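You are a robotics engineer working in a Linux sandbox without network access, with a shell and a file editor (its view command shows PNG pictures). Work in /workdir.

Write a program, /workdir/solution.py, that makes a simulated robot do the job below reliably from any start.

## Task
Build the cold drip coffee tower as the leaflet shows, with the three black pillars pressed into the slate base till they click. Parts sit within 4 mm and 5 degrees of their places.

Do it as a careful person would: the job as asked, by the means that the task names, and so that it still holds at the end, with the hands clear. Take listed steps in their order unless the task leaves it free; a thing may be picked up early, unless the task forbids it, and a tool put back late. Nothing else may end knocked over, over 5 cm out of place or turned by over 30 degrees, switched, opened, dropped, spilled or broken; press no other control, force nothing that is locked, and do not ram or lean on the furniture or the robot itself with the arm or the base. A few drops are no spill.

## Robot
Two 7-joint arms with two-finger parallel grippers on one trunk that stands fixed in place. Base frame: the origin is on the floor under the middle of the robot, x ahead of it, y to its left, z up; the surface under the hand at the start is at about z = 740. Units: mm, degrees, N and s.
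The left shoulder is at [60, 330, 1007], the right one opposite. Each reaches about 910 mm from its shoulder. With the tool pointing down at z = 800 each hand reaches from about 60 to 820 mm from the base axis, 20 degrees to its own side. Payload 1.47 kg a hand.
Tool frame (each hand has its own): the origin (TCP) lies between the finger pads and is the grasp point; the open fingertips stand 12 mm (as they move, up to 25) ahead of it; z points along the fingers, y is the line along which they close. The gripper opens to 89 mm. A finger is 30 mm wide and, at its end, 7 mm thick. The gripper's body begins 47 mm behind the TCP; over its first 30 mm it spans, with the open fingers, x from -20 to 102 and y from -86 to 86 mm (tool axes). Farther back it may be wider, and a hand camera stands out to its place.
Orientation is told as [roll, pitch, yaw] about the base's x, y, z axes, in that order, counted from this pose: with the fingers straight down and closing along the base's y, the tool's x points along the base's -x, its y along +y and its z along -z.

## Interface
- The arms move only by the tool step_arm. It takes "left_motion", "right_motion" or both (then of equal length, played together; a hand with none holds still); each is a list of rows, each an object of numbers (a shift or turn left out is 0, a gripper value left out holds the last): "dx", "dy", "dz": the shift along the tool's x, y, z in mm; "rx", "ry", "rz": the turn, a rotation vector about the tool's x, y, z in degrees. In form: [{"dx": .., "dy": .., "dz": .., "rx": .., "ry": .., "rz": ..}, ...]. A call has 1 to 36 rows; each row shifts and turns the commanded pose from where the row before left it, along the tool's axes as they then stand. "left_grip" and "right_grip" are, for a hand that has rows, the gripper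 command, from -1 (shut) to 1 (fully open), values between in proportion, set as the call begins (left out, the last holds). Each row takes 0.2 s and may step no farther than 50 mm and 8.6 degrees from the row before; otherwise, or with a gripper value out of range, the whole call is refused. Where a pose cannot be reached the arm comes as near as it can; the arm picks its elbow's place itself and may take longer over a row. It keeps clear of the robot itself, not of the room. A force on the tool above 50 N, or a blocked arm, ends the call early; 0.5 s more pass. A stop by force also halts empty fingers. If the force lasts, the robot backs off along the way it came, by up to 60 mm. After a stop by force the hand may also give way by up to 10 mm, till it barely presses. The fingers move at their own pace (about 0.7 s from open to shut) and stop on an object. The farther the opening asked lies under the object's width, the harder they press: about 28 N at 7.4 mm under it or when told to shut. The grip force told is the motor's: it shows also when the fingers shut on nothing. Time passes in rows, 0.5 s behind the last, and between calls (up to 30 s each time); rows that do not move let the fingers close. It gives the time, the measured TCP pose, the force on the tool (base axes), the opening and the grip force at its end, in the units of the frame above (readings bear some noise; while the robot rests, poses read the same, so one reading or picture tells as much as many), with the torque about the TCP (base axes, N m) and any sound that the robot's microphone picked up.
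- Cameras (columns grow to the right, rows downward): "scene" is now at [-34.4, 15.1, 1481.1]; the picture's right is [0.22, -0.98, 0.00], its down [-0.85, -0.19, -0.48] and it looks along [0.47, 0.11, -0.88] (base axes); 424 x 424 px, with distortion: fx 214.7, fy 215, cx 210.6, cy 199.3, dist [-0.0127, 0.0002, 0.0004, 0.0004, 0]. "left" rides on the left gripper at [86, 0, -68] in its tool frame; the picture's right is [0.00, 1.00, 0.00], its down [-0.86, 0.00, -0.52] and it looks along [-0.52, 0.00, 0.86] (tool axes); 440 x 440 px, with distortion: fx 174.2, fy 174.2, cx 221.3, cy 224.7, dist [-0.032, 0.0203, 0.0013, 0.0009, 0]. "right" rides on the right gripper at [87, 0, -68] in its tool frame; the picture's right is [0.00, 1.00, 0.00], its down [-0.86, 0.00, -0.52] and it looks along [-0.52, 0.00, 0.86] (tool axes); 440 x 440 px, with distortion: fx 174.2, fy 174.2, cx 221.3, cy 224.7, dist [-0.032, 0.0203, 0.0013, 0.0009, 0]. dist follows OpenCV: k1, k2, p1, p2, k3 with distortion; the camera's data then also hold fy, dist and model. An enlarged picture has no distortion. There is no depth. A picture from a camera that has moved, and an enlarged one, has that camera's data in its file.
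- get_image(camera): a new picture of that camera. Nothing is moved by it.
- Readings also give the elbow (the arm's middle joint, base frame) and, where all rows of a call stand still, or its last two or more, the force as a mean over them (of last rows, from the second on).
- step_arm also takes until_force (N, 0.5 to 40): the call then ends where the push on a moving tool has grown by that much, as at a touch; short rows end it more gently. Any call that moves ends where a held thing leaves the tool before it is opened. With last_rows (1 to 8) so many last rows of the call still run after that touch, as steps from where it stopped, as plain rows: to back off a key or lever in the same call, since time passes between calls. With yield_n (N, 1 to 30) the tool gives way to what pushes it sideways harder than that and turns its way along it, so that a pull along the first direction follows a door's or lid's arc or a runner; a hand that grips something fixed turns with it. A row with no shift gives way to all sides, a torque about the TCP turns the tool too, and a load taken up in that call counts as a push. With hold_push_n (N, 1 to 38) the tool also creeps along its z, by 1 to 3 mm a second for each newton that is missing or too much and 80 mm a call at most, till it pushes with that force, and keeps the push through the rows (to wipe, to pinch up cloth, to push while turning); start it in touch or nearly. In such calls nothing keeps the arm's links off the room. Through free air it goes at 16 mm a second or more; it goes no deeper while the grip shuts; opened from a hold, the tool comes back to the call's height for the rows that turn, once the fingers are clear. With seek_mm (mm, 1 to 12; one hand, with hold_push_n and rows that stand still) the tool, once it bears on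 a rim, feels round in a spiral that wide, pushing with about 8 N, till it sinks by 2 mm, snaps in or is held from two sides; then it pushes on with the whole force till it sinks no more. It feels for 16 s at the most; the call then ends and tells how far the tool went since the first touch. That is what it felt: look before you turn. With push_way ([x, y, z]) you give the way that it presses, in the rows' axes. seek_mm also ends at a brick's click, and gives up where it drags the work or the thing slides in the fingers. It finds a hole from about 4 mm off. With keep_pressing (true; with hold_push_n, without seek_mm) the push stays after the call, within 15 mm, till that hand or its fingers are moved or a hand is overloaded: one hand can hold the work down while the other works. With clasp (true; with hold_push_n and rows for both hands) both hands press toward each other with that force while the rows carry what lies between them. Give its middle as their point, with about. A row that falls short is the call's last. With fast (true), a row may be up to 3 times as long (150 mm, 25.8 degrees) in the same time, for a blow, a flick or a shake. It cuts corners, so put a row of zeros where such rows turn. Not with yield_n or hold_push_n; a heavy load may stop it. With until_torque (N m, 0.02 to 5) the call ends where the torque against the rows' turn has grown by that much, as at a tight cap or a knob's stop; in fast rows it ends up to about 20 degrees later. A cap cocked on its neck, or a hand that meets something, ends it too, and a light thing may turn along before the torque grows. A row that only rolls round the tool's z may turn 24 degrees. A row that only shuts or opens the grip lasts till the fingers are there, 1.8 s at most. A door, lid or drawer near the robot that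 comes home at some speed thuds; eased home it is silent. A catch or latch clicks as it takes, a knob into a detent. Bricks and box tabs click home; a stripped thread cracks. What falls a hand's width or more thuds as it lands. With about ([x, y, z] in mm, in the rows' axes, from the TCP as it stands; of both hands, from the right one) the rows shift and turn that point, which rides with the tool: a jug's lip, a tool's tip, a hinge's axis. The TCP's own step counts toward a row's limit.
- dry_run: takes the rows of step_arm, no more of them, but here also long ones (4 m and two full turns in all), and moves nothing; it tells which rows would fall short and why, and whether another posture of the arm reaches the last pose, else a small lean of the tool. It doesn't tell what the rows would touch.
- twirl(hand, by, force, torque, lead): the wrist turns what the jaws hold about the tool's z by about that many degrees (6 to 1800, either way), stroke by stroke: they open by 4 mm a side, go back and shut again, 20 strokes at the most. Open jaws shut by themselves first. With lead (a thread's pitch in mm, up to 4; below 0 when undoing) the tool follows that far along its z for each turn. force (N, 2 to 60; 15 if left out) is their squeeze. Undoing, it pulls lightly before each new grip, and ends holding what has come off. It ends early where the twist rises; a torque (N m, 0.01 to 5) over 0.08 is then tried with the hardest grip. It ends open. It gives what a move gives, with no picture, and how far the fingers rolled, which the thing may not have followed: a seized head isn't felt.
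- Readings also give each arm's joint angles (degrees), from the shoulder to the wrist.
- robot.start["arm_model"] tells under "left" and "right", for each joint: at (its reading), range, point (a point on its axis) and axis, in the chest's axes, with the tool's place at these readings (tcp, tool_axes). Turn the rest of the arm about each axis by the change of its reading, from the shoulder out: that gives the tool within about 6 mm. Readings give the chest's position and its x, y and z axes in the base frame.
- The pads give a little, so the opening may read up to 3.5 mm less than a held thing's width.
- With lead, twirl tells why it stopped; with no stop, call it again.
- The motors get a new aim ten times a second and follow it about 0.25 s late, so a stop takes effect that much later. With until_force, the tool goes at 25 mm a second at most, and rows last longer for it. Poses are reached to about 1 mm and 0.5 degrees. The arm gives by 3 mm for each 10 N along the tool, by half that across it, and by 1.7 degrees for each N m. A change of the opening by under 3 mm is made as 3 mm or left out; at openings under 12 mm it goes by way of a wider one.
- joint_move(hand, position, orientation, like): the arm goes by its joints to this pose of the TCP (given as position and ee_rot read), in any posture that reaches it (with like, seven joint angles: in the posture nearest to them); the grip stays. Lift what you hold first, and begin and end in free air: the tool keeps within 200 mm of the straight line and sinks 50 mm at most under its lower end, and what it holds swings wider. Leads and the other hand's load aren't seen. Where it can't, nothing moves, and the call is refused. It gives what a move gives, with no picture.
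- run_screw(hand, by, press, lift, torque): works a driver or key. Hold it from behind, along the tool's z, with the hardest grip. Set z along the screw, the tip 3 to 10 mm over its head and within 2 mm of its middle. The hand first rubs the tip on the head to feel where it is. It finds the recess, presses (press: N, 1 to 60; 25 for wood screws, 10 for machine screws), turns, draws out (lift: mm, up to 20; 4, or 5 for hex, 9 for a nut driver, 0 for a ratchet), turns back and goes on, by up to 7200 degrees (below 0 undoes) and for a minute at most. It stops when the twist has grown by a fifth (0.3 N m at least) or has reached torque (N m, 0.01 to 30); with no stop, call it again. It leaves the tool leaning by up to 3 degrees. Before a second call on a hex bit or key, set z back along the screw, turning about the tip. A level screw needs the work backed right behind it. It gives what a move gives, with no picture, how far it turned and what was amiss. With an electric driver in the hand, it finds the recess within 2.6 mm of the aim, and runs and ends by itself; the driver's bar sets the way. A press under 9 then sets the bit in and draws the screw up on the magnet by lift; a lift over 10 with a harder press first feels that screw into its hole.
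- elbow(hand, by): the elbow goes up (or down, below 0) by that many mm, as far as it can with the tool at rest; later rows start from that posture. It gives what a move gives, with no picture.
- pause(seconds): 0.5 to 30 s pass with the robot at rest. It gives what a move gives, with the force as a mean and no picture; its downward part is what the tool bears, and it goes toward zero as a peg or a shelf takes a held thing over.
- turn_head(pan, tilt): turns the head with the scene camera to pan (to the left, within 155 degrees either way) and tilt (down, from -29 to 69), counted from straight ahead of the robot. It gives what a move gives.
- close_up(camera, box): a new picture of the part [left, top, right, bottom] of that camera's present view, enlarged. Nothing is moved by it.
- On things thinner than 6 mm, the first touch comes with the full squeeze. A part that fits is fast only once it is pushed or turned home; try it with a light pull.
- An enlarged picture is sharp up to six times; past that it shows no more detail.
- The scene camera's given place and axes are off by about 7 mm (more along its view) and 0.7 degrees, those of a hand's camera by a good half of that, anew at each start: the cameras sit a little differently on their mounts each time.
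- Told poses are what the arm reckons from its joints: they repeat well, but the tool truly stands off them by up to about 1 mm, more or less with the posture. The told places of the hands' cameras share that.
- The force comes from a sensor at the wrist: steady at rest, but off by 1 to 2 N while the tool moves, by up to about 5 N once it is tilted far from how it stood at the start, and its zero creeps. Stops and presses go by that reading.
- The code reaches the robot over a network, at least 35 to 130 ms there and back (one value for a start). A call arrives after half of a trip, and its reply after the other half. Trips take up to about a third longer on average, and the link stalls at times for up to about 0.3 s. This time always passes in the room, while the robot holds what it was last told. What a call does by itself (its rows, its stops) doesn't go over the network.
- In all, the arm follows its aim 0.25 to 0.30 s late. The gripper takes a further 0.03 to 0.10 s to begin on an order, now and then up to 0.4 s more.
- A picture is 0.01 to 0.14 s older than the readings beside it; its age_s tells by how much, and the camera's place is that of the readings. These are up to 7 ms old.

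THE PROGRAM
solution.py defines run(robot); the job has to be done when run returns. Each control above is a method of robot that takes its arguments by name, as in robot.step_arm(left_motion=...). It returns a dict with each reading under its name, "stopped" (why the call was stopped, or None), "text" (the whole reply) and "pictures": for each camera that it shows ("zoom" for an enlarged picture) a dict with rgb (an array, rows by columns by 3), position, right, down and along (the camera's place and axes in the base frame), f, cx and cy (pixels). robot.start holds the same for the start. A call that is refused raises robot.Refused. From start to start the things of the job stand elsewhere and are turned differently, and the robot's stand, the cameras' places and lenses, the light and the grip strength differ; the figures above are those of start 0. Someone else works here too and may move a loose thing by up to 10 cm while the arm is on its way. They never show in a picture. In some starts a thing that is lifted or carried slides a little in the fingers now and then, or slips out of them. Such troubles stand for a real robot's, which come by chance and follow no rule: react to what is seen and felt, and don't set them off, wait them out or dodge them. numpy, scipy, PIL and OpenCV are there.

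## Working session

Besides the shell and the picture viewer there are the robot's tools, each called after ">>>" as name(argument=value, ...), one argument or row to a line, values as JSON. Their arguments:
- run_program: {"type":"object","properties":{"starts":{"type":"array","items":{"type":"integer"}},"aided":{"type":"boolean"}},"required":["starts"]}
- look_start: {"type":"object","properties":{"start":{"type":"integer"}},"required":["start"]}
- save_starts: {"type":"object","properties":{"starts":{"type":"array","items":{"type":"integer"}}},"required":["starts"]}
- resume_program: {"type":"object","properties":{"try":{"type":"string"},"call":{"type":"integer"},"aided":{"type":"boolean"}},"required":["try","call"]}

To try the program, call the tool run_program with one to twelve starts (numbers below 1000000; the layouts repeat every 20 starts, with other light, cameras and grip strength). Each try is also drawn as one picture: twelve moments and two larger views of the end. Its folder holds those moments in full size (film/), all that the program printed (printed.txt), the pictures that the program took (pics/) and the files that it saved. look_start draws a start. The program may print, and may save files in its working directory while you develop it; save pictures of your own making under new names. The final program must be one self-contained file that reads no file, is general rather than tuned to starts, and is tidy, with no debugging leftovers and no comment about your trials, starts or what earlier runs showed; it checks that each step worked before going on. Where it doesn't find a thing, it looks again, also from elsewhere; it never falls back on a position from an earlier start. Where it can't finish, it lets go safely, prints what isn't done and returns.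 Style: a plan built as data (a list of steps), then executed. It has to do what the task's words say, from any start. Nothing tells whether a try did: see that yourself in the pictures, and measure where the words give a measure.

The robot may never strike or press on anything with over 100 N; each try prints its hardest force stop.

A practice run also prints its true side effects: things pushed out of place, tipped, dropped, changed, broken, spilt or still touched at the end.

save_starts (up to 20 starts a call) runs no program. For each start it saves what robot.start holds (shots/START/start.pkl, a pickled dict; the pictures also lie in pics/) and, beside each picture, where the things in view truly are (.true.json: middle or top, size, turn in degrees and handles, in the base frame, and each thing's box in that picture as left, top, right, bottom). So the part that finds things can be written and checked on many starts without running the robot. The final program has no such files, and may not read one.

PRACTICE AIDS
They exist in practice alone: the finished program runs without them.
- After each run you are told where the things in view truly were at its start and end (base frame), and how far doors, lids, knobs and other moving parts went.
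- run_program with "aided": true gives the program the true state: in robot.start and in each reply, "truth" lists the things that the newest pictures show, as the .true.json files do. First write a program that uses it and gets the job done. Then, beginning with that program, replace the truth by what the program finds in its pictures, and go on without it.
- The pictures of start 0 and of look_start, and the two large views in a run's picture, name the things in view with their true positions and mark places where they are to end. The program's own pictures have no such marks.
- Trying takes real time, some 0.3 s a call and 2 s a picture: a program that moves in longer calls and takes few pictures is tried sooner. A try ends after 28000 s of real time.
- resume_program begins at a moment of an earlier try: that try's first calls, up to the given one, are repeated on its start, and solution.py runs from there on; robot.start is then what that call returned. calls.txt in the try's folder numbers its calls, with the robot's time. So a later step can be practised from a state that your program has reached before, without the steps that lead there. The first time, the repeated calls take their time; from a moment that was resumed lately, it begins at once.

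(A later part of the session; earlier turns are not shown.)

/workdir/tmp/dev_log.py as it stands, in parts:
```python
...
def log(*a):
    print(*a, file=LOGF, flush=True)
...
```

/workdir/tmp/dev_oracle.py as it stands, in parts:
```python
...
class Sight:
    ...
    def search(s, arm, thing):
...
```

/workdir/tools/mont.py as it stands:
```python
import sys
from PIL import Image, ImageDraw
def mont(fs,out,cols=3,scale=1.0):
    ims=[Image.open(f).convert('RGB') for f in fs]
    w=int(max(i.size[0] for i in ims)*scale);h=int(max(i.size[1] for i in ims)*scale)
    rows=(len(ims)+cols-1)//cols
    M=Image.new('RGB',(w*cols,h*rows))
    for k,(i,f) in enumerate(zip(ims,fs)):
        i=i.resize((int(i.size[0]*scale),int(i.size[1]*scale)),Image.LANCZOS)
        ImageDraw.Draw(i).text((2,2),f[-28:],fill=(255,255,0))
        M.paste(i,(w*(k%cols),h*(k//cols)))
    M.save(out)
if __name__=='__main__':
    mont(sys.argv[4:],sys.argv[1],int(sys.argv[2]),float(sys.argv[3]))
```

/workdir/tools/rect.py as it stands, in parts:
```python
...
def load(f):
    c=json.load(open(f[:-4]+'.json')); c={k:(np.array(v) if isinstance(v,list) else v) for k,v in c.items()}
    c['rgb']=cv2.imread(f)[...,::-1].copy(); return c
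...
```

```bash
cd /workdir; for s in 42 87; do echo "== $s"; grep -n "FAILURE\|leaves\|left the\|thud\|slid\|slip" runs/012_start$s/log.txt | cut -c1-260 | head -8; done; echo; tail -32 runs/012_start42/log.txt | head -16 | cut -c1-330; awk '/CARRY_OUT grounds cup/,/CARRY_OUT first brass/' runs/012_start87/log.txt | sed 's/ J \[[^]]*\]//' | cut -c1-250 | head -50
```

```text
== 42
125:  #93 157.1 l n15  [607.1, 297.0, 918.9] [-0.3, 0.1, -89.4] F [0.2, -0.1, -0.2] M [0.01, 0.03, 0.01] op 0.0 J [6, 18, -3, 103, 1, 60, 94] stopped in row 7 (left hand): the held thing left the tool; the commanded pose is now the measured one
126:FAILURE in put the left arm did not get through (stopped in row 7 (left hand): the held thing left the tool; the commanded pose is now the measured one)
133:FAILURE in recover lying
134:FAILURE in carry_out lying
150:<run_path>.Failure: the left arm did not get through (stopped in row 7 (left hand): the held thing left the tool; the commanded pose is now the measured one)
== 87
254:  #193 291.4 l n9  [481.0, 461.2, 806.4] [-0.4, 0.2, -92.3] F [0.2, -0.4, 0.2] M [0.05, 0.02, 0.0] op 7.5 J [-36, 11, 18, 134, -6, 36, 75] stopped in row 6 (left hand): the held thing left the tool; the commanded pose is now the measured one
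255:FAILURE in take the left arm did not get through (stopped in row 6 (left hand): the held thing left the tool; the commanded pose is now the measured one)
362:FAILURE in take the brass pillar has been moved
375:FAILURE in take the fingers missed the brass pillar
386:FAILURE in take the brass pillar has been moved
391:FAILURE in carry_out the first brass pillar is not in its place

    arm.go(*way[1:], pace=22 if arm.load else 30)
    ~~~~~~^^^^^^^^^^^^^^^^^^^^^^^^^^^^^^^^^^^^^^^
  File "solution.py", line 374, in go
    raise Failure(f"the {self.side} arm did not get through ({reply['stopped'] or 'out of reach'})")
<run_path>.Failure: the left arm did not get through (stopped in row 7 (left hand): the held thing left the tool; the commanded pose is now the measured one)

During handling of the above exception, another exception occurred:

Traceback (most recent call last):
  File "solution.py", line 823, in run
    try: _run(SPY)
         ~~~~^^^^^
  File "solution.py", line 779, in run
    builder.carry_out(step)
    ~~~~~~~~~~~~~~~~~^^^^^^
  File "solution.py", line 832, in g
CARRY_OUT grounds cup
PARK left
  #216 328.7 l n17  [391.2, 551.5, 1080.4] [0.1, 5.0, -146.5] F [0.1, -0.8, -0.1] M [0.11, 0.01, 0.02] op 66.0 
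TAKE right grounds cup 
  #217 329.7 r n1 {'right_grip': 0.53} [380.9, -234.9, 1079.8] [0.1, 4.9, -163.3] F [0.2, -0.5, 0.1] M [0.05, 0.03, 0.01] op 67.5 
  #218 332.3 r n10  [529.3, -186.0, 878.7] [-0.1, 12.0, 130.2] F [0.3, -0.6, -0.6] M [0.06, 0.02, 0.02] op 67.5 
  #219 332.3 close_up right
   truth grounds cup moved [0. 0. 0.] ([533.0, -189.0, 797.0], -90.0, 0, [764.0, 831.0])
  #220 333.4 r n2  [529.6, -186.2, 879.1] [-0.1, 12.0, 130.2] F [0.2, 0.0, -0.2] M [-0.02, 0.01, 0.01] op 67.5 
  #221 336.3 r n12 {'until_force': 6} [529.6, -186.1, 829.6] [-0.1, 12.0, 130.2] F [0.6, -0.3, -0.2] M [0.03, 0.07, 0.01] op 67.5 
  #222 337.3 r n2  [529.7, -186.0, 829.8] [-0.1, 12.0, 130.2] F [0.4, -0.5, 0.1] M [0.05, 0.05, 0.01] op 67.5 
  #223 338.3 r n2  [529.5, -184.8, 830.0] [-0.1, 12.0, 130.3] F [0.3, -0.3, 0.1] M [0.02, 0.02, 0.02] op 67.5 
  #224 339.3 r n2  [530.7, -185.9, 829.6] [-0.1, 12.0, 130.2] F [0.5, 0.1, -0.2] M [-0.04, 0.05, 0.0] op 67.5 
  #225 341.0 r n1 {'right_grip': -1.0} [530.7, -185.8, 829.8] [0.2, 11.9, 130.3] F [0.1, -0.7, -0.1] M [0.05, 0.0, 0.01] op 48.3 
  #226 343.4 r n9  [530.4, -185.3, 857.5] [0.2, 11.9, 130.3] F [0.4, -0.5, -0.9] M [0.05, 0.05, 0.01] op 48.3 
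PUT right grounds cup
  #227 344.6 r n2  [529.9, -185.4, 870.2] [0.2, 11.9, 130.3] F [0.3, -0.1, -1.3] M [-0.01, 0.02, 0.01] op 48.3 
  #228 348.6 r n17  [518.1, 128.4, 965.1] [0.2, 12.0, -139.8] F [0.3, -0.9, -1.1] M [0.09, 0.05, 0.02] op 48.3 
  #229 348.6 close_up right
   truth walnut deck moved [0. 0. 0.] ([551.0, 151.0, 864.0], 143.0, 0, [859.0, 869.0])
  #230 348.6 close_up right
   load grounds cup off [-0.1  0.2  0.5] in tool [ 0.1 -0.2 -0.5] 0
  #231 350.1 r n4  [556.1, 160.9, 951.7] [0.0, 11.7, -139.9] F [0.0, -0.7, -1.0] M [0.05, 0.01, 0.02] op 47.7 
INSERT right grounds cup 
  #232 351.9 r n5 {'until_force': 6} [556.6, 160.9, 937.3] [-0.1, 11.7, -139.9] F [0.7, -0.7, -0.6] M [0.05, 0.1, 0.03] op 47.7 
  #233 352.9 r n2  [557.6, 161.0, 937.5] [-0.1, 11.7, -139.9] F [0.3, -0.6, -0.8] M [0.03, 0.05, 0.02] op 47.7 
  #234 354.4 r n0 {'seconds': 1} [557.6, 161.0, 937.1] [-0.1, 11.7, -139.9] F [0.3, -0.7, -0.6] M [0.04, 0.06, 0.02] op 47.7 
  #235 360.1 r n24 {'until_force': 3.5} [557.9, 160.9, 913.2] [0.0, 11.7, -139.9] F [0.5, 0.0, 0.9] M [-0.01, 0.06, 0.03] op 47.7 stopped in row 24 (right hand): the force on the tool changed by as much as was asked; the commanded pose now lies on th
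LET_GO right
  #236 361.1 r n1 {'right_grip': 0.53} [557.9, 160.9, 913.1] [0.0, 11.7, -139.9] F [0.4, -0.4, 0.3] M [0.01, 0.07, 0.02] op 68.1 
  #237 363.3 r n8  [557.9, 161.1, 954.0] [0.0, 11.8, -139.9] F [0.2, -0.5, -0.1] M [0.02, 0.04, 0.01] op 68.1 
  #238 363.3 close_up right
   truth grounds cup moved [-0.6  0.8  0.4] ([560.0, 164.0, 881.0], 5.0, 0, [847.0, 914.0])
CARRY_OUT drip screen
PARK left
TAKE right drip screen 
  #239 366.4 r n1 {'right_grip': -0.21} [558.0, 160.9, 953.9] [0.0, 11.7, -139.9] F [0.4, -0.6, -0.2] M [0.04, 0.05, 0.02] op 34.8 
  #240 367.5 r n2  [557.7, 161.1, 958.8] [0.0, 11.7, -139.9] F [0.2, -0.4, 0.2] M [0.0, 0.05, 0.0] op 34.8 
  #241 371.7 r n18  [580.9, -115.7, 837.8] [0.1, 21.8, 88.2] F [0.2, -0.2, -0.4] M [0.03, 0.0, 0.01] op 34.8 
  #242 371.7 close_up right
   truth drip screen moved [0. 0. 0.] ([581.0, -121.0, 761.0], 98.0, 0, [748.0, 774.0])
  #243 372.7 r n2  [580.9, -115.4, 838.1] [0.1, 21.8, 88.3] F [0.1, -0.3, -0.2] M [0.05, -0.01, 0.02] op 34.8 
  #244 375.7 r n12 {'until_force': 6} [581.5, -115.6, 788.4] [0.1, 21.8, 88.3] F [0.1, -0.2, -0.5] M [0.03, -0.03, 0.02] op 34.8 
  #245 376.9 r n1 {'right_grip': -1.0} [581.5, -115.5, 788.5] [0.1, 21.8, 88.3] F [0.0, -0.4, -0.2] M [0.07, -0.03, 0.01] op 12.0 
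  #246 379.2 r n9  [580.6, -115.8, 816.0] [0.1, 21.8, 88.3] F [0.2, 0.0, -0.6] M [0.0, -0.01, 0.0] op 12.0 
PUT right drip screen
  #247 380.7 r n3  [580.7, -115.7, 843.5] [0.1, 21.8, 88.3] F [0.2, 0.1, -0.6] M [0.0, 0.01, 0.0] op 12.0 
  #248 384.9 r n18  [518.1, 128.3, 984.1] [-0.1, 22.3, -139.9] F [0.1, -0.6, -0.2] M [0.01, 0.04, 0.03] op 12.0 
  #249 384.9 close_up right
   truth grounds cup moved [-0.6  0.8  0.4] ([560.0, 164.0, 881.0], 5.0, 0, [847.0, 914.0])
```

```bash
cd /workdir && cat > tools/events.py <<'E'
"""What moved, by the truth, other than with the hand."""
import sys,pickle,numpy as np
for run in sys.argv[1:]:
    d=pickle.load(open(f'/workdir/runs/{run}/data.pkl','rb')); print('==',run)
    last={}
    lines={int(l.split()[0][1:]):l for l in open(f'/workdir/runs/{run}/log.txt') if l.startswith('  #')}
    for n,name,r in d['calls']:
        for h in('left','right'):
            pass
        l=lines.get(n,'')
        if 'heard' in l and 'snap' not in l or 'left the tool' in l: print(n,l.split('J [')[0][:110],l.split(']')[-1][:90].strip())
E
python3 tools/events.py 012_start{21,42,66,87,109,133,156,179}; awk '/CARRY_OUT first brass/,/RECOVER/' runs/012_start87/log.txt | sed 's/ J \[[^]]*\]//' | cut -c1-200 | head;  awk '/#249 /,/CARRY_OUT first brass/' runs/012_start87/log.txt | sed 's/ J \[[^]]*\]//' | cut -c1-200
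```

```text
== 012_start21
== 012_start42
93   #93 157.1 l n15  [607.1, 297.0, 918.9] [-0.3, 0.1, -89.4] F [0.2, -0.1, -0.2] M [0.01, 0.03, 0.01] op 0.0  stopped in row 7 (left hand): the held thing left the tool; the commanded pose is now the
== 012_start66
215   #215 365.4 r n14  [516.5, -63.9, 892.9] [0.1, 32.2, -40.3] F [-0.4, -0.1, 0.6] M [0.0, -0.08, -0.01] op 41.5 heard: thud, thud
== 012_start87
193   #193 291.4 l n9  [481.0, 461.2, 806.4] [-0.4, 0.2, -92.3] F [0.2, -0.4, 0.2] M [0.05, 0.02, 0.0] op 7.5  stopped in row 6 (left hand): the held thing left the tool; the commanded pose is now the
== 012_start109
== 012_start133
== 012_start156
223   #223 388.9 r n9  [685.8, -121.8, 854.5] [8.8, -1.2, -33.1] F [0.0, 0.1, -0.2] M [-0.02, 0.0, 0.01] op 17.6  heard: crash
232   #232 403.6 r n1 {'right_grip': -0.06} [597.8, 11.1, 943.1] [0.0, 12.0, -109.8] F [-0.2, 0.1, 0.5] M [-0.04,  heard: thud
== 012_start179
CARRY_OUT first brass pillar
PARK left
TAKE right brass pillar 
  #258 404.0 r n1 {'right_grip': -0.06} [557.1, 160.2, 969.2] [0.0, 22.3, -139.9] F [0.8, -1.0, -1.0] M [0.05, 0.13, 0.07] op 42.3 
  #259 405.4 r n4  [557.2, 160.8, 999.9] [0.0, 22.3, -139.9] F [0.7, -0.6, -0.9] M [0.01, 0.1, 0.06] op 42.3 
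  #260 409.0 r n15  [526.1, -10.2, 893.9] [0.5, 22.1, -29.4] F [1.0, 3.7, 5.9] M [0.01, 0.09, -0.01] op 42.3 
  #261 409.0 close_up right
  #262 409.0 get_image right
   truth brass pillar moved [ 15.3 -17.    3.9] ([517.0, -27.0, 797.0], -91.0, 23, [747.0, 847.0])
FAILURE in take the brass pillar has been moved
  #249 384.9 close_up right
   truth grounds cup moved [-0.6  0.8  0.4] ([560.0, 164.0, 881.0], 5.0, 0, [847.0, 914.0])
  #250 384.9 close_up right
   load drip screen off [-0.3  0.1 -0.7] in tool [-0.5 -0.3  0.6] 0
  #251 386.4 r n4  [556.5, 159.8, 971.4] [0.0, 22.3, -139.9] F [0.1, -0.5, -0.1] M [-0.02, 0.02, 0.03] op 12.0 
INSERT right drip screen 
  #252 388.2 r n5 {'until_force': 6} [556.5, 160.1, 957.0] [0.0, 22.3, -139.9] F [0.1, -0.4, 0.1] M [-0.04, 0.04, 0.02] op 12.0 
  #253 389.8 r n0 {'seconds': 1} [556.5, 160.2, 957.2] [0.0, 22.3, -139.9] F [0.2, -0.5, 0.0] M [-0.02, 0.05, 0.03] op 12.0 
  #254 394.4 r n20 {'until_force': 3.5} [557.2, 160.4, 938.1] [0.0, 22.3, -139.9] F [0.2, -0.7, 0.8] M [0.02, 0.06, 0.05] op 12.0 stopped in row 20 (right hand): the force on the tool changed by as mu
LET_GO right
  #255 395.5 r n1 {'right_grip': -0.21} [557.0, 160.0, 937.6] [0.0, 22.3, -139.9] F [0.5, -0.8, -0.8] M [0.05, 0.07, 0.05] op 34.8 
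  #256 397.5 r n7  [556.7, 160.3, 970.0] [0.0, 22.3, -139.9] F [0.9, -0.9, -0.5] M [0.02, 0.15, 0.07] op 35.1 
  #257 397.5 close_up right
   truth drip screen moved [-1.5 -2.  31.3] ([560.0, 162.0, 942.0], -130.0, 2, [928.0, 956.0])
CARRY_OUT first brass pillar
```

```bash
cd /workdir && python3 - <<'E'
import re,glob,numpy as np
for f in sorted(glob.glob('runs/012_*/log.txt')):
    print('==',f); step=''; stop=False
    for l in open(f):
        if l.startswith('CARRY'): step=l[10:].strip()
        m=re.search(r'(off|moved) \[([^\]]*)\]',l)
        if m and np.linalg.norm([float(x) for x in m.group(2).split()])>1.9 or 'rim:' in l or (l.startswith('   load') and int(l.split()[-1].replace('None','0'))>1):
            print(step,'|',l.strip()[:140])
            if 'screen moved' in l and float(m.group(2).split()[2])>10: break
E
sed -n 112,126p runs/012_start42/log.txt | sed 's/ J \[[^]]*\]//' | cut -c1-170; sed -n 250,268p runs/012_start87/log.txt | sed 's/ J \[[^]]*\]//' | cut -c1-170
```

```text
== runs/012_start109/log.txt
== runs/012_start133/log.txt
first black pillar | rim: gap 11.8 at [ 0.7 -0.6] F [-2.2  0.1  6.2] p [4. 7.]
third black pillar | rim: gap 10.4 at [ 0.8 -0. ] F [-1.6  0.5  5.6] p [ 5. -0.]
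drip screen | truth drip screen moved [-2.8  0.2 -0.5] ([506.0, 217.0, 910.0], -173.0, 0, [897.0, 923.0])
third brass pillar | load brass pillar off [-2.2  0.3  0.2] in tool [-1.9 -0.7 -1. ] 0
== runs/012_start156/log.txt
drip screen | truth drip screen moved [-4.2 -3.2 31.5] ([584.0, 79.0, 942.0], -6.0, 2, [928.0, 956.0])
== runs/012_start179/log.txt
first black pillar | rim: gap 8.2 at [ 0.5 -0.1] F [0.8 0.2 1.8] p [ 5. 11.]
first black pillar | rim: gap 11.5 at [-1.1 -0.1] F [-1.9  0.8  5.8] p [12. -7.]
first black pillar | rim: gap 11.3 at [0.5 1.9] F [-2.   0.5  6.1] p [19.  3.]
second black pillar | rim: gap 11.9 at [ 0.4 -0.3] F [-1.5  1.   5.6] p [11.  3.]
second black pillar | rim: gap 11.3 at [-0.3  0.1] F [-1.8  0.6  3.9] p [-1.  0.]
second black pillar | rim: gap 11.9 at [0.6 1.3] F [-1.2  0.3  5.1] p [-1. -2.]
== runs/012_start21/log.txt
third black pillar | rim: gap 11.0 at [ 1.  -0.2] F [-0.3  1.5  4.9] p [ -6. -19.]
third black pillar | rim: gap 11.7 at [-0.  -0.5] F [-0.8  0.4  5.9] p [-18. -13.]
third black pillar | rim: gap 11.7 at [0.1 1.3] F [-1.6  0.9  5.6] p [ 7. -5.]
third black pillar | rim: gap 11.8 at [-1.3  0.4] F [-1.8  0.8  5.8] p [10. -1.]
third black pillar | rim: gap 11.8 at [-0.7 -1.5] F [-1.3  0.6  5.8] p [-7.  3.]
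third black pillar | rim: gap 11.7 at [ 0.9 -2.2] F [-1.4  0.2  5.2] p [ -4. -10.]
third black pillar | rim: gap 11.4 at [1.7 1.5] F [-1.1  1.   5.4] p [-17. -13.]
third black pillar | rim: gap 11.7 at [-0.7  2.2] F [-0.9  0.4  6. ] p [-16.  -6.]
third black pillar | rim: gap 11.7 at [-1.4 -1.3] F [-1.6  0.7  6.2] p [-2.  1.]
third black pillar | rim: gap 11.6 at [ 2.  -0.9] F [-2.   0.9  5.7] p [17. -2.]
third black pillar | rim: gap 11.4 at [-1.3  1.3] F [-1.6  0.6  6.3] p [3. 5.]
third black pillar | rim: gap 11.8 at [-2.3 -0.2] F [-1.6  0.9  6.5] p [ 1. -5.]
third black pillar | rim: gap 11.4 at [2.6 0.3] F [-1.4  0.9  5.3] p [-8. -2.]
third black pillar | rim: gap 11.5 at [1.2 2.7] F [-1.7  0.8  5.9] p [ 5. -2.]
third black pillar | load black pillar off [-1.3 -0.3  0.4] in tool [-1.3 -0.2 -0.4] 4
third black pillar | rim: gap 11.8 at [0.3 0.2] F [-1.2  0.9  5.5] p [-19.  -5.]
third black pillar | rim: gap 11.9 at [-0.4 -0.6] F [-1.5  0.5  5.7] p [-4. 11.]
third black pillar | rim: gap 11.7 at [-0.9  0.9] F [-1.7  0.9  5.8] p [ 6. -7.]
third black pillar | rim: gap 11.8 at [ 1.4 -1.1] F [-1.6  1.   5.6] p [  1. -12.]
third black pillar | rim: gap 11.6 at [0.8 1.5] F [-1.5  0.8  5. ] p [-1. -4.]
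third black pillar | rim: gap 11.3 at [2.8 0.6] F [-1.6  0.9  6. ] p [ 4. -5.]
third black pillar | rim: gap 11.5 at [-0.  -1.7] F [-1.6  0.9  5.7] p [-3. -7.]
third black pillar | rim: gap 11.7 at [-0.9 -0.5] F [-1.9  1.   5.9] p [ 17. -17.]
third black pillar | rim: gap 11.4 at [1.9 0.5] F [-1.2  0.7  5.7] p [-15.   7.]
third black pillar | rim: gap 11.6 at [-1.8  0.3] F [-1.1  1.   6. ] p [-19. -11.]
third black pillar | rim: gap 11.8 at [-1.9 -1.9] F [-1.4  0.5  5.5] p [-12.  11.]
third black pillar | rim: gap 11.6 at [0.7 2.4] F [-1.   1.1  5.7] p [-25. -17.]
third black pillar | rim: gap 11.7 at [-1.1  2.7] F [-1.3  1.   6. ] p [ -9. -11.]
third black pillar | rim: gap 11.6 at [ 1.4 -2.4] F [-2.   0.6  5.6] p [14.  4.]
third black pillar | load black pillar off [-0.7 -0.3  0.8] in tool [ 0.7  0.1 -0.8] 6
third black pillar | rim: gap 11.1 at [-0.4  0.3] F [-1.8  1.   6.1] p [-6. -4.]
third black pillar | rim: gap 11.2 at [ 1.4 -0.7] F [-2.4  1.6  6.7] p [15. -3.]
third black pillar | rim: gap 11.4 at [1.2 1. ] F [-2.1  1.   5.7] p [ 1. -2.]
third black pillar | rim: gap 11.1 at [-0.2 -1.8] F [-2.1  0.6  6.6] p [5. 9.]
third black pillar | rim: gap 11.0 at [-1.5 -0.6] F [-2.1  1.   5.9] p [ 6. -9.]
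third black pillar | rim: gap 11.0 at [-0.8  1.3] F [-2.1  1.   6.5] p [ 7. -6.]
third black pillar | rim: gap 11.1 at [ 0.3 -0. ] F [-2.5  0.9  6. ] p [16. -1.]
third black pillar | rim: gap 10.9 at [-1.6  0.9] F [-2.1  0.9  6.2] p [10.  2.]
third black pillar | rim: gap 11.1 at [0.3 2.1] F [-2.4  0.9  6.7] p [17. -5.]
third black pillar | rim: gap 11.1 at [2. 0.] F [-2.   0.8  6.2] p [1. 0.]
third black pillar | rim: gap 10.9 at [ 1.7 -2.6] F [-1.6  0.9  6.2] p [-16.  -1.]
third black pillar | rim: gap 10.5 at [-1.5 -1.3] F [-2.1  0.5  6.1] p [10. 14.]
third black pillar | rim: gap 10.7 at [-2.6 -0. ] F [-2.3  0.9  6.3] p [16. -9.]
third black pillar | rim: gap 11.0 at [ 0.3 -2. ] F [-2.2  0.8  6.2] p [7. 5.]
third black pillar | load black pillar off [-0.5 -0.4  0.3] in tool [ 0.7 -0.1 -0.3] 6
third black pillar | rim: gap 10.8 at [0.1 0.4] F [-2.1  1.   6.3] p [ 7. -8.]
third black pillar | rim: gap 11.0 at [ 0.5 -1.2] F [-2.6  1.   6.2] p [20.  2.]
third black pillar | rim: gap 10.7 at [-1.5 -0.4] F [-2.4  0.8  6.2] p [20.  1.]
third black pillar | rim: gap 11.0 at [2.1 0.2] F [-2.3  0.7  6.3] p [9. 7.]
third black pillar | rim: gap 11.1 at [-1.4  1.8] F [-2.   0.8  5.9] p [4. 3.]
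third black pillar | rim: gap 10.9 at [0.6 1.7] F [-1.7  0.9  6.3] p [-7. -3.]
third black pillar | rim: gap 10.6 at [-0.5 -1.9] F [-2.2  0.7  6.3] p [5. 7.]
third black pillar | rim: gap 10.9 at [ 1.1 -1.1] F [-2.2  1.1  6.2] p [  8. -10.]
third black pillar | rim: gap 10.7 at [-1.8  0.6] F [-2.   1.1  6.4] p [5. 6.]
third black pillar | rim: gap 10.9 at [0.7 0.7] F [-2.1  0.9  6.5] p [2. 0.]
third black pillar | rim: gap 11.0 at [2.3 1.6] F [-1.8  0.7  5.9] p [ 3. -1.]
third black pillar | rim: gap 10.5 at [ 0. -1.] F [-1.9  0.7  6.1] p [9. 0.]
lower deck | rim: gap 22.8 at [0.  0.1] F [-0.2  0.3  5.8] p [-53. -31.]
lower deck | rim: gap 22.5 at [ 0.6 -2.4] F [ 0.3 -0.1  5.9] p [-62. -16.]
lower deck | rim: gap 22.6 at [-0.9 -1.5] F [-0.3  0.2  5.5] p [-50. -33.]
lower deck | rim: gap 22.8 at [ 2.1 -1.1] F [-0.1  0.4  5.8] p [-59. -31.]
lower deck | rim: gap 22.7 at [-1.1  0.3] F [0.2 0.2 6.3] p [-57. -25.]
lower deck | rim: gap 22.7 at [1.6 0.2] F [-0.1  0.1  5.9] p [-57. -21.]
lower deck | rim: gap 22.5 at [0.9 1.1] F [0.2 0.4 6.1] p [-61. -26.]
lower deck | rim: gap 22.6 at [ 1.3 -1.6] F [0.1 0.1 5.7] p [-61. -16.]
lower deck | rim: gap 22.3 at [-0.2  1.5] F [-0.3  0.   5.8] p [-51. -28.]
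lower deck | rim: gap 17.7 at [ 0.  -0.4] F [-0.2  0.3  0.4] p [-22.  15.]
drip screen | truth drip screen moved [-1.8 -1.3 32.8] ([592.0, 165.0, 943.0], -77.0, 1, [929.0, 956.0])
== runs/012_start42/log.txt
== runs/012_start66/log.txt
drip screen | truth drip screen moved [-1.7 -3.6 32.1] ([594.0, 131.0, 942.0], 129.0, 1, [929.0, 956.0])
== runs/012_start87/log.txt
beaker | load glass beaker off [-1.9 -0.2 -0.6] in tool [-1.7 -1.1  0.3] 0
third black pillar | rim: gap 10.7 at [-0.4  0.1] F [-1.7  1.   6.1] p [-7.  0.]
third black pillar | rim: gap 11.8 at [ 1.1 -1. ] F [-2.   1.2  6.4] p [ 6. -8.]
third black pillar | rim: gap 10.5 at [0.7 0.6] F [-2.4  1.1  6.2] p [11. -3.]
third black pillar | rim: gap 11.7 at [-0.1 -2.1] F [-2.1  0.8  6.7] p [-5.  2.]
third black pillar | rim: gap 11.7 at [-1.  -1.6] F [-1.8  1.1  6.2] p [-8. -6.]
drip screen | truth drip screen moved [-1.5 -2.  31.3] ([560.0, 162.0, 942.0], -130.0, 2, [928.0, 956.0])
  #86 141.3 close_up left
   truth black pillar moved [-0.5 -0.6  0.2] ([536.0, 144.0, 817.0], 21.0, 0, [752.0, 882.0])
CARRY_OUT second black pillar
PARK right
TAKE left black pillar 
  #87 146.7 l n10  [621.0, 380.4, 922.2] [-0.2, 0.0, -40.0] F [-0.4, -0.1, -0.5] M [0.02, -0.05, 0.01] op 42.4 
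  #88 146.7 close_up left
   truth black pillar moved [0. 0. 0.] ([621.0, 380.0, 815.0], -90.0, 0, [750.0, 880.0])
  #89 147.8 l n2  [621.0, 379.9, 922.3] [-0.2, 0.0, -40.1] F [-0.3, 0.0, -0.7] M [0.01, -0.04, 0.01] op 42.4 
  #90 151.5 l n16 {'until_force': 6} [620.9, 379.9, 847.0] [-0.2, 0.0, -40.1] F [0.0, 0.0, -0.2] M [0.01, 0.0, 0.01] op 42.4 
  #91 152.7 l n1 {'left_grip': -1.0} [620.8, 379.9, 847.0] [-0.2, 0.0, -40.1] F [0.1, 0.2, -0.1] M [0.0, -0.02, 0.01] op 17.6 
  #92 155.1 l n9  [620.3, 380.0, 874.6] [-0.2, 0.0, -40.1] F [-0.1, 0.0, -0.5] M [0.01, -0.02, 0.01] op 17.6 
PUT left second black pillar
  #93 157.1 l n15  [607.1, 297.0, 918.9] [-0.3, 0.1, -89.4] F [0.2, -0.1, -0.2] M [0.01, 0.03, 0.01] op 0.0 stopped in row 7 (left hand): the held thing left the tool; th
FAILURE in put the left arm did not get through (stopped in row 7 (left hand): the held thing left the tool; the commanded pose is now the measured one)
  #189 286.4 l n12 {'until_force': 6} [479.7, 462.4, 785.6] [-0.5, 0.1, -92.3] F [0.1, -0.3, 0.0] M [0.04, 0.01, 0.0] op 66.3 
  #190 287.3 l n2  [480.9, 462.7, 786.0] [-0.5, 0.1, -92.3] F [0.0, -0.5, -0.1] M [0.07, 0.01, 0.0] op 66.3 
  #191 288.3 l n2  [480.3, 461.4, 786.0] [-0.5, 0.1, -92.3] F [0.2, -0.5, -0.2] M [0.06, 0.03, 0.0] op 66.3 
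  #192 289.8 l n1 {'left_grip': -1.0} [480.3, 461.5, 786.0] [-0.5, 0.1, -92.3] F [0.0, -0.7, 1.1] M [0.1, 0.21, 0.07] op 50.4 
  #193 291.4 l n9  [481.0, 461.2, 806.4] [-0.4, 0.2, -92.3] F [0.2, -0.4, 0.2] M [0.05, 0.02, 0.0] op 7.5 stopped in row 6 (left hand): the held thing left the tool; the 
FAILURE in take the left arm did not get through (stopped in row 6 (left hand): the held thing left the tool; the commanded pose is now the measured one)
RECOVER left
  #194 292.6 l n1 {'left_grip': -0.29} [480.8, 461.1, 806.2] [-0.4, 0.1, -92.3] F [0.3, -0.4, -0.2] M [0.06, 0.04, 0.0] op 32.1 
  #195 294.6 l n7  [480.6, 461.7, 836.9] [-0.3, 0.2, -92.3] F [0.0, -0.4, -0.1] M [0.06, -0.01, 0.0] op 32.1 
  #196 294.6 get_image left
  #197 294.6 get_image right
   search [{'name': 'walnut deck', 'centre': [448.0, 464.0, 765.0], 'size': [154.0, 111.0, 10.0], 'yaw': -92.0, 'tilt': 0, 'foot_top_z': [760.0, 770.0]}]
  #198 294.6 close_up left
PARK right
TAKE left walnut deck 
  #199 296.4 l n1 {'left_grip': 0.48} [480.5, 461.6, 836.7] [-0.4, 0.1, -92.3] F [0.1, -0.5, -0.1] M [0.07, 0.01, 0.0] op 66.0 
  #200 297.4 l n2  [478.8, 463.3, 834.2] [-0.1, 0.0, -92.1] F [0.0, -0.6, 0.0] M [0.09, -0.01, 0.0] op 66.0 
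  #201 297.4 close_up left
   truth walnut deck moved [0. 0. 0.] ([448.0, 464.0, 765.0], -92.0, 0, [760.0, 770.0])
```

```bash
cd /workdir && python3 tools/mont.py tmp/m.png 3 1.2 $(ls runs/012_start42/pics/*.png | tail -3)
```

```text
(no output)
```

View /workdir/tmp/m.png

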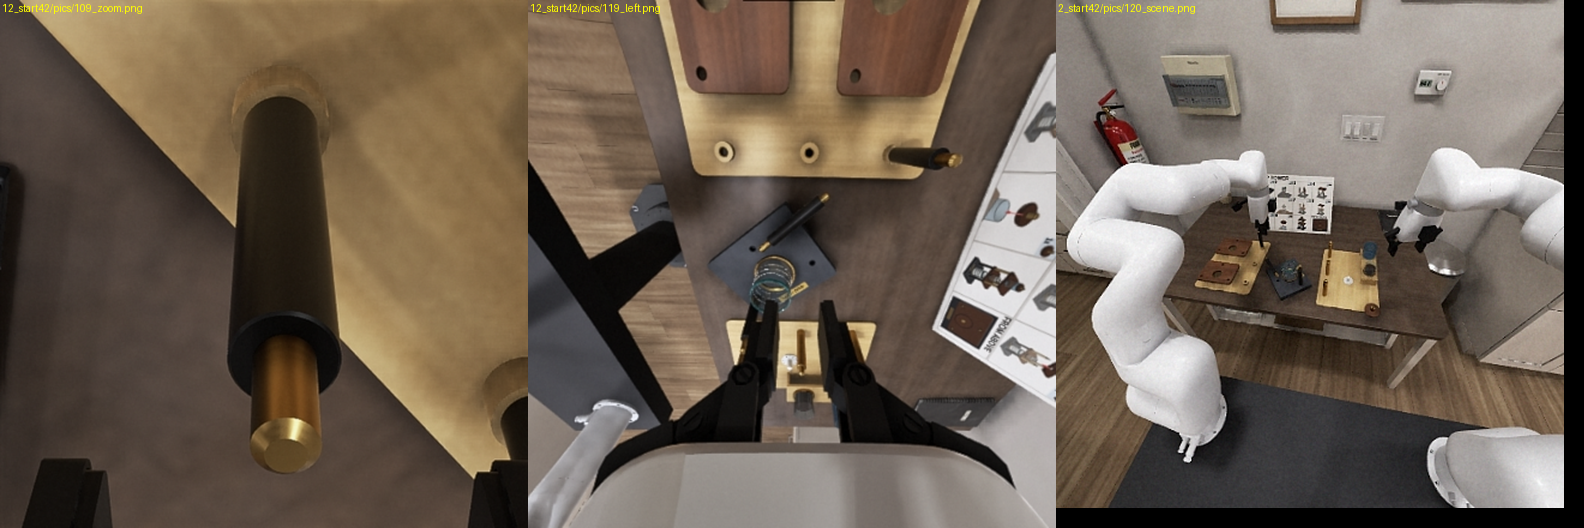

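```bash
cd /workdir && ls -la . src tools tmp runs | head -150 && wc -l src/*.py tmp/dev_*.py
```

```text
.:
total 84
drwxr-xr-x  9 agent agent  4096 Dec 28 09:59 .
drwxr-xr-x 22 root  root   4096 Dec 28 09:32 ..
drwxr-xr-x  2 agent agent  4096 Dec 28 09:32 pics
drwxr-xr-x 27 agent agent  4096 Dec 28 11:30 runs
drwxr-xr-x 22 agent agent  4096 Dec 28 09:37 shots
-rw-r--r--  1 agent agent 41493 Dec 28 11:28 solution.py
drwxr-xr-x  2 agent agent  4096 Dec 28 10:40 src
drwxr-xr-x  3 agent agent  4096 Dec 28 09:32 start0
drwxr-xr-x  2 agent agent  4096 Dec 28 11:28 tmp
drwxr-xr-x  3 agent agent  4096 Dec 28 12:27 tools

runs:
total 108
drwxr-xr-x 27 agent agent 4096 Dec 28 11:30 .
drwxr-xr-x  9 agent agent 4096 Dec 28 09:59 ..
drwxr-xr-x  3 agent agent 4096 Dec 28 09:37 002_start1
drwxr-xr-x  4 agent agent 4096 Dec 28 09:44 003_start0
drwxr-xr-x  4 agent agent 4096 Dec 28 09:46 004_start0
drwxr-xr-x  4 agent agent 4096 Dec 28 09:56 005_start0
drwxr-xr-x  4 agent agent 4096 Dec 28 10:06 006_start0
drwxr-xr-x  4 agent agent 4096 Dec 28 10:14 007_start0
drwxr-xr-x  4 agent agent 4096 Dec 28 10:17 008_start1
drwxr-xr-x  4 agent agent 4096 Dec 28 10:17 008_start13
drwxr-xr-x  4 agent agent 4096 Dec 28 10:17 008_start16
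drwxr-xr-x  4 agent agent 4096 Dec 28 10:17 008_start17
drwxr-xr-x  4 agent agent 4096 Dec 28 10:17 008_start2
drwxr-xr-x  4 agent agent 4096 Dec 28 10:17 008_start6
drwxr-xr-x  4 agent agent 4096 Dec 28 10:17 008_start7
drwxr-xr-x  4 agent agent 4096 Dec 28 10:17 008_start9
drwxr-xr-x  4 agent agent 4096 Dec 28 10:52 009_start0
drwxr-xr-x  4 agent agent 4096 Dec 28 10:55 010_start0
drwxr-xr-x  4 agent agent 4096 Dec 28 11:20 011_start0
drwxr-xr-x  4 agent agent 4096 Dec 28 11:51 012_start109
drwxr-xr-x  4 agent agent 4096 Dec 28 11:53 012_start133
drwxr-xr-x  4 agent agent 4096 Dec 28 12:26 012_start156
drwxr-xr-x  4 agent agent 4096 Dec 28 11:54 012_start179
drwxr-xr-x  4 agent agent 4096 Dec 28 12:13 012_start21
drwxr-xr-x  4 agent agent 4096 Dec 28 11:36 012_start42
drwxr-xr-x  4 agent agent 4096 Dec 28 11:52 012_start66
drwxr-xr-x  4 agent agent 4096 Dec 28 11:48 012_start87

src:
total 56
drwxr-xr-x 2 agent agent  4096 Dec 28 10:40 .
drwxr-xr-x 9 agent agent  4096 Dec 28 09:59 ..
-rw-r--r-- 1 agent agent  2340 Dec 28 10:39 a_head.py
-rw-r--r-- 1 agent agent  8202 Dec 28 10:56 b_shapes.py
-rw-r--r-- 1 agent agent  7727 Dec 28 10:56 c_arm.py
-rw-r--r-- 1 agent agent  1849 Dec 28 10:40 d_view.py
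-rw-r--r-- 1 agent agent 13400 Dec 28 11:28 f_build.py
-rw-r--r-- 1 agent agent  1378 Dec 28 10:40 g_plan.py

tmp:
total 4324
drwxr-xr-x 2 agent agent    4096 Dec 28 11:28 .
drwxr-xr-x 9 agent agent    4096 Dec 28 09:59 ..
-rw-r--r-- 1 agent agent    5068 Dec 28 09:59 arm0.py
-rw-r--r-- 1 agent agent    3326 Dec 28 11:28 dev_log.py
-rw-r--r-- 1 agent agent    3257 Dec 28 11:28 dev_oracle.py
-rw-r--r-- 1 agent agent     929 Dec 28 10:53 exp.py
-rw-r--r-- 1 agent agent 1003959 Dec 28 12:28 m.png
-rw-r--r-- 1 agent agent    1959 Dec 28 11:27 m1.txt
-rw-r--r-- 1 agent agent 3380828 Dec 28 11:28 m2.png
-rw-r--r-- 1 agent agent    1959 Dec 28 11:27 m2.txt

tools:
total 44
drwxr-xr-x 3 agent agent 4096 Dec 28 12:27 .
drwxr-xr-x 9 agent agent 4096 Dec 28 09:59 ..
drwxr-xr-x 2 agent agent 4096 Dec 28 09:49 __pycache__
-rwxr-xr-x 1 agent agent   89 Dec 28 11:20 brief.sh
-rw-r--r-- 1 agent agent  282 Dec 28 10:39 build.py
-rw-r--r-- 1 agent agent 2707 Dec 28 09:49 devlib.py
-rw-r--r-- 1 agent agent  550 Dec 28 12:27 events.py
-rw-r--r-- 1 agent agent 3576 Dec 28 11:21 mock.py
-rw-r--r-- 1 agent agent  628 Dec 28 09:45 mont.py
-rw-r--r-- 1 agent agent 1516 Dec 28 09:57 rect.py
-rw-r--r-- 1 agent agent  703 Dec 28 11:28 shots.py
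   87 src/a_head.py
  180 src/b_shapes.py
  136 src/c_arm.py
   41 src/d_view.py
  291 src/f_build.py
   36 src/g_plan.py
   52 tmp/dev_log.py
   57 tmp/dev_oracle.py
  880 total
```

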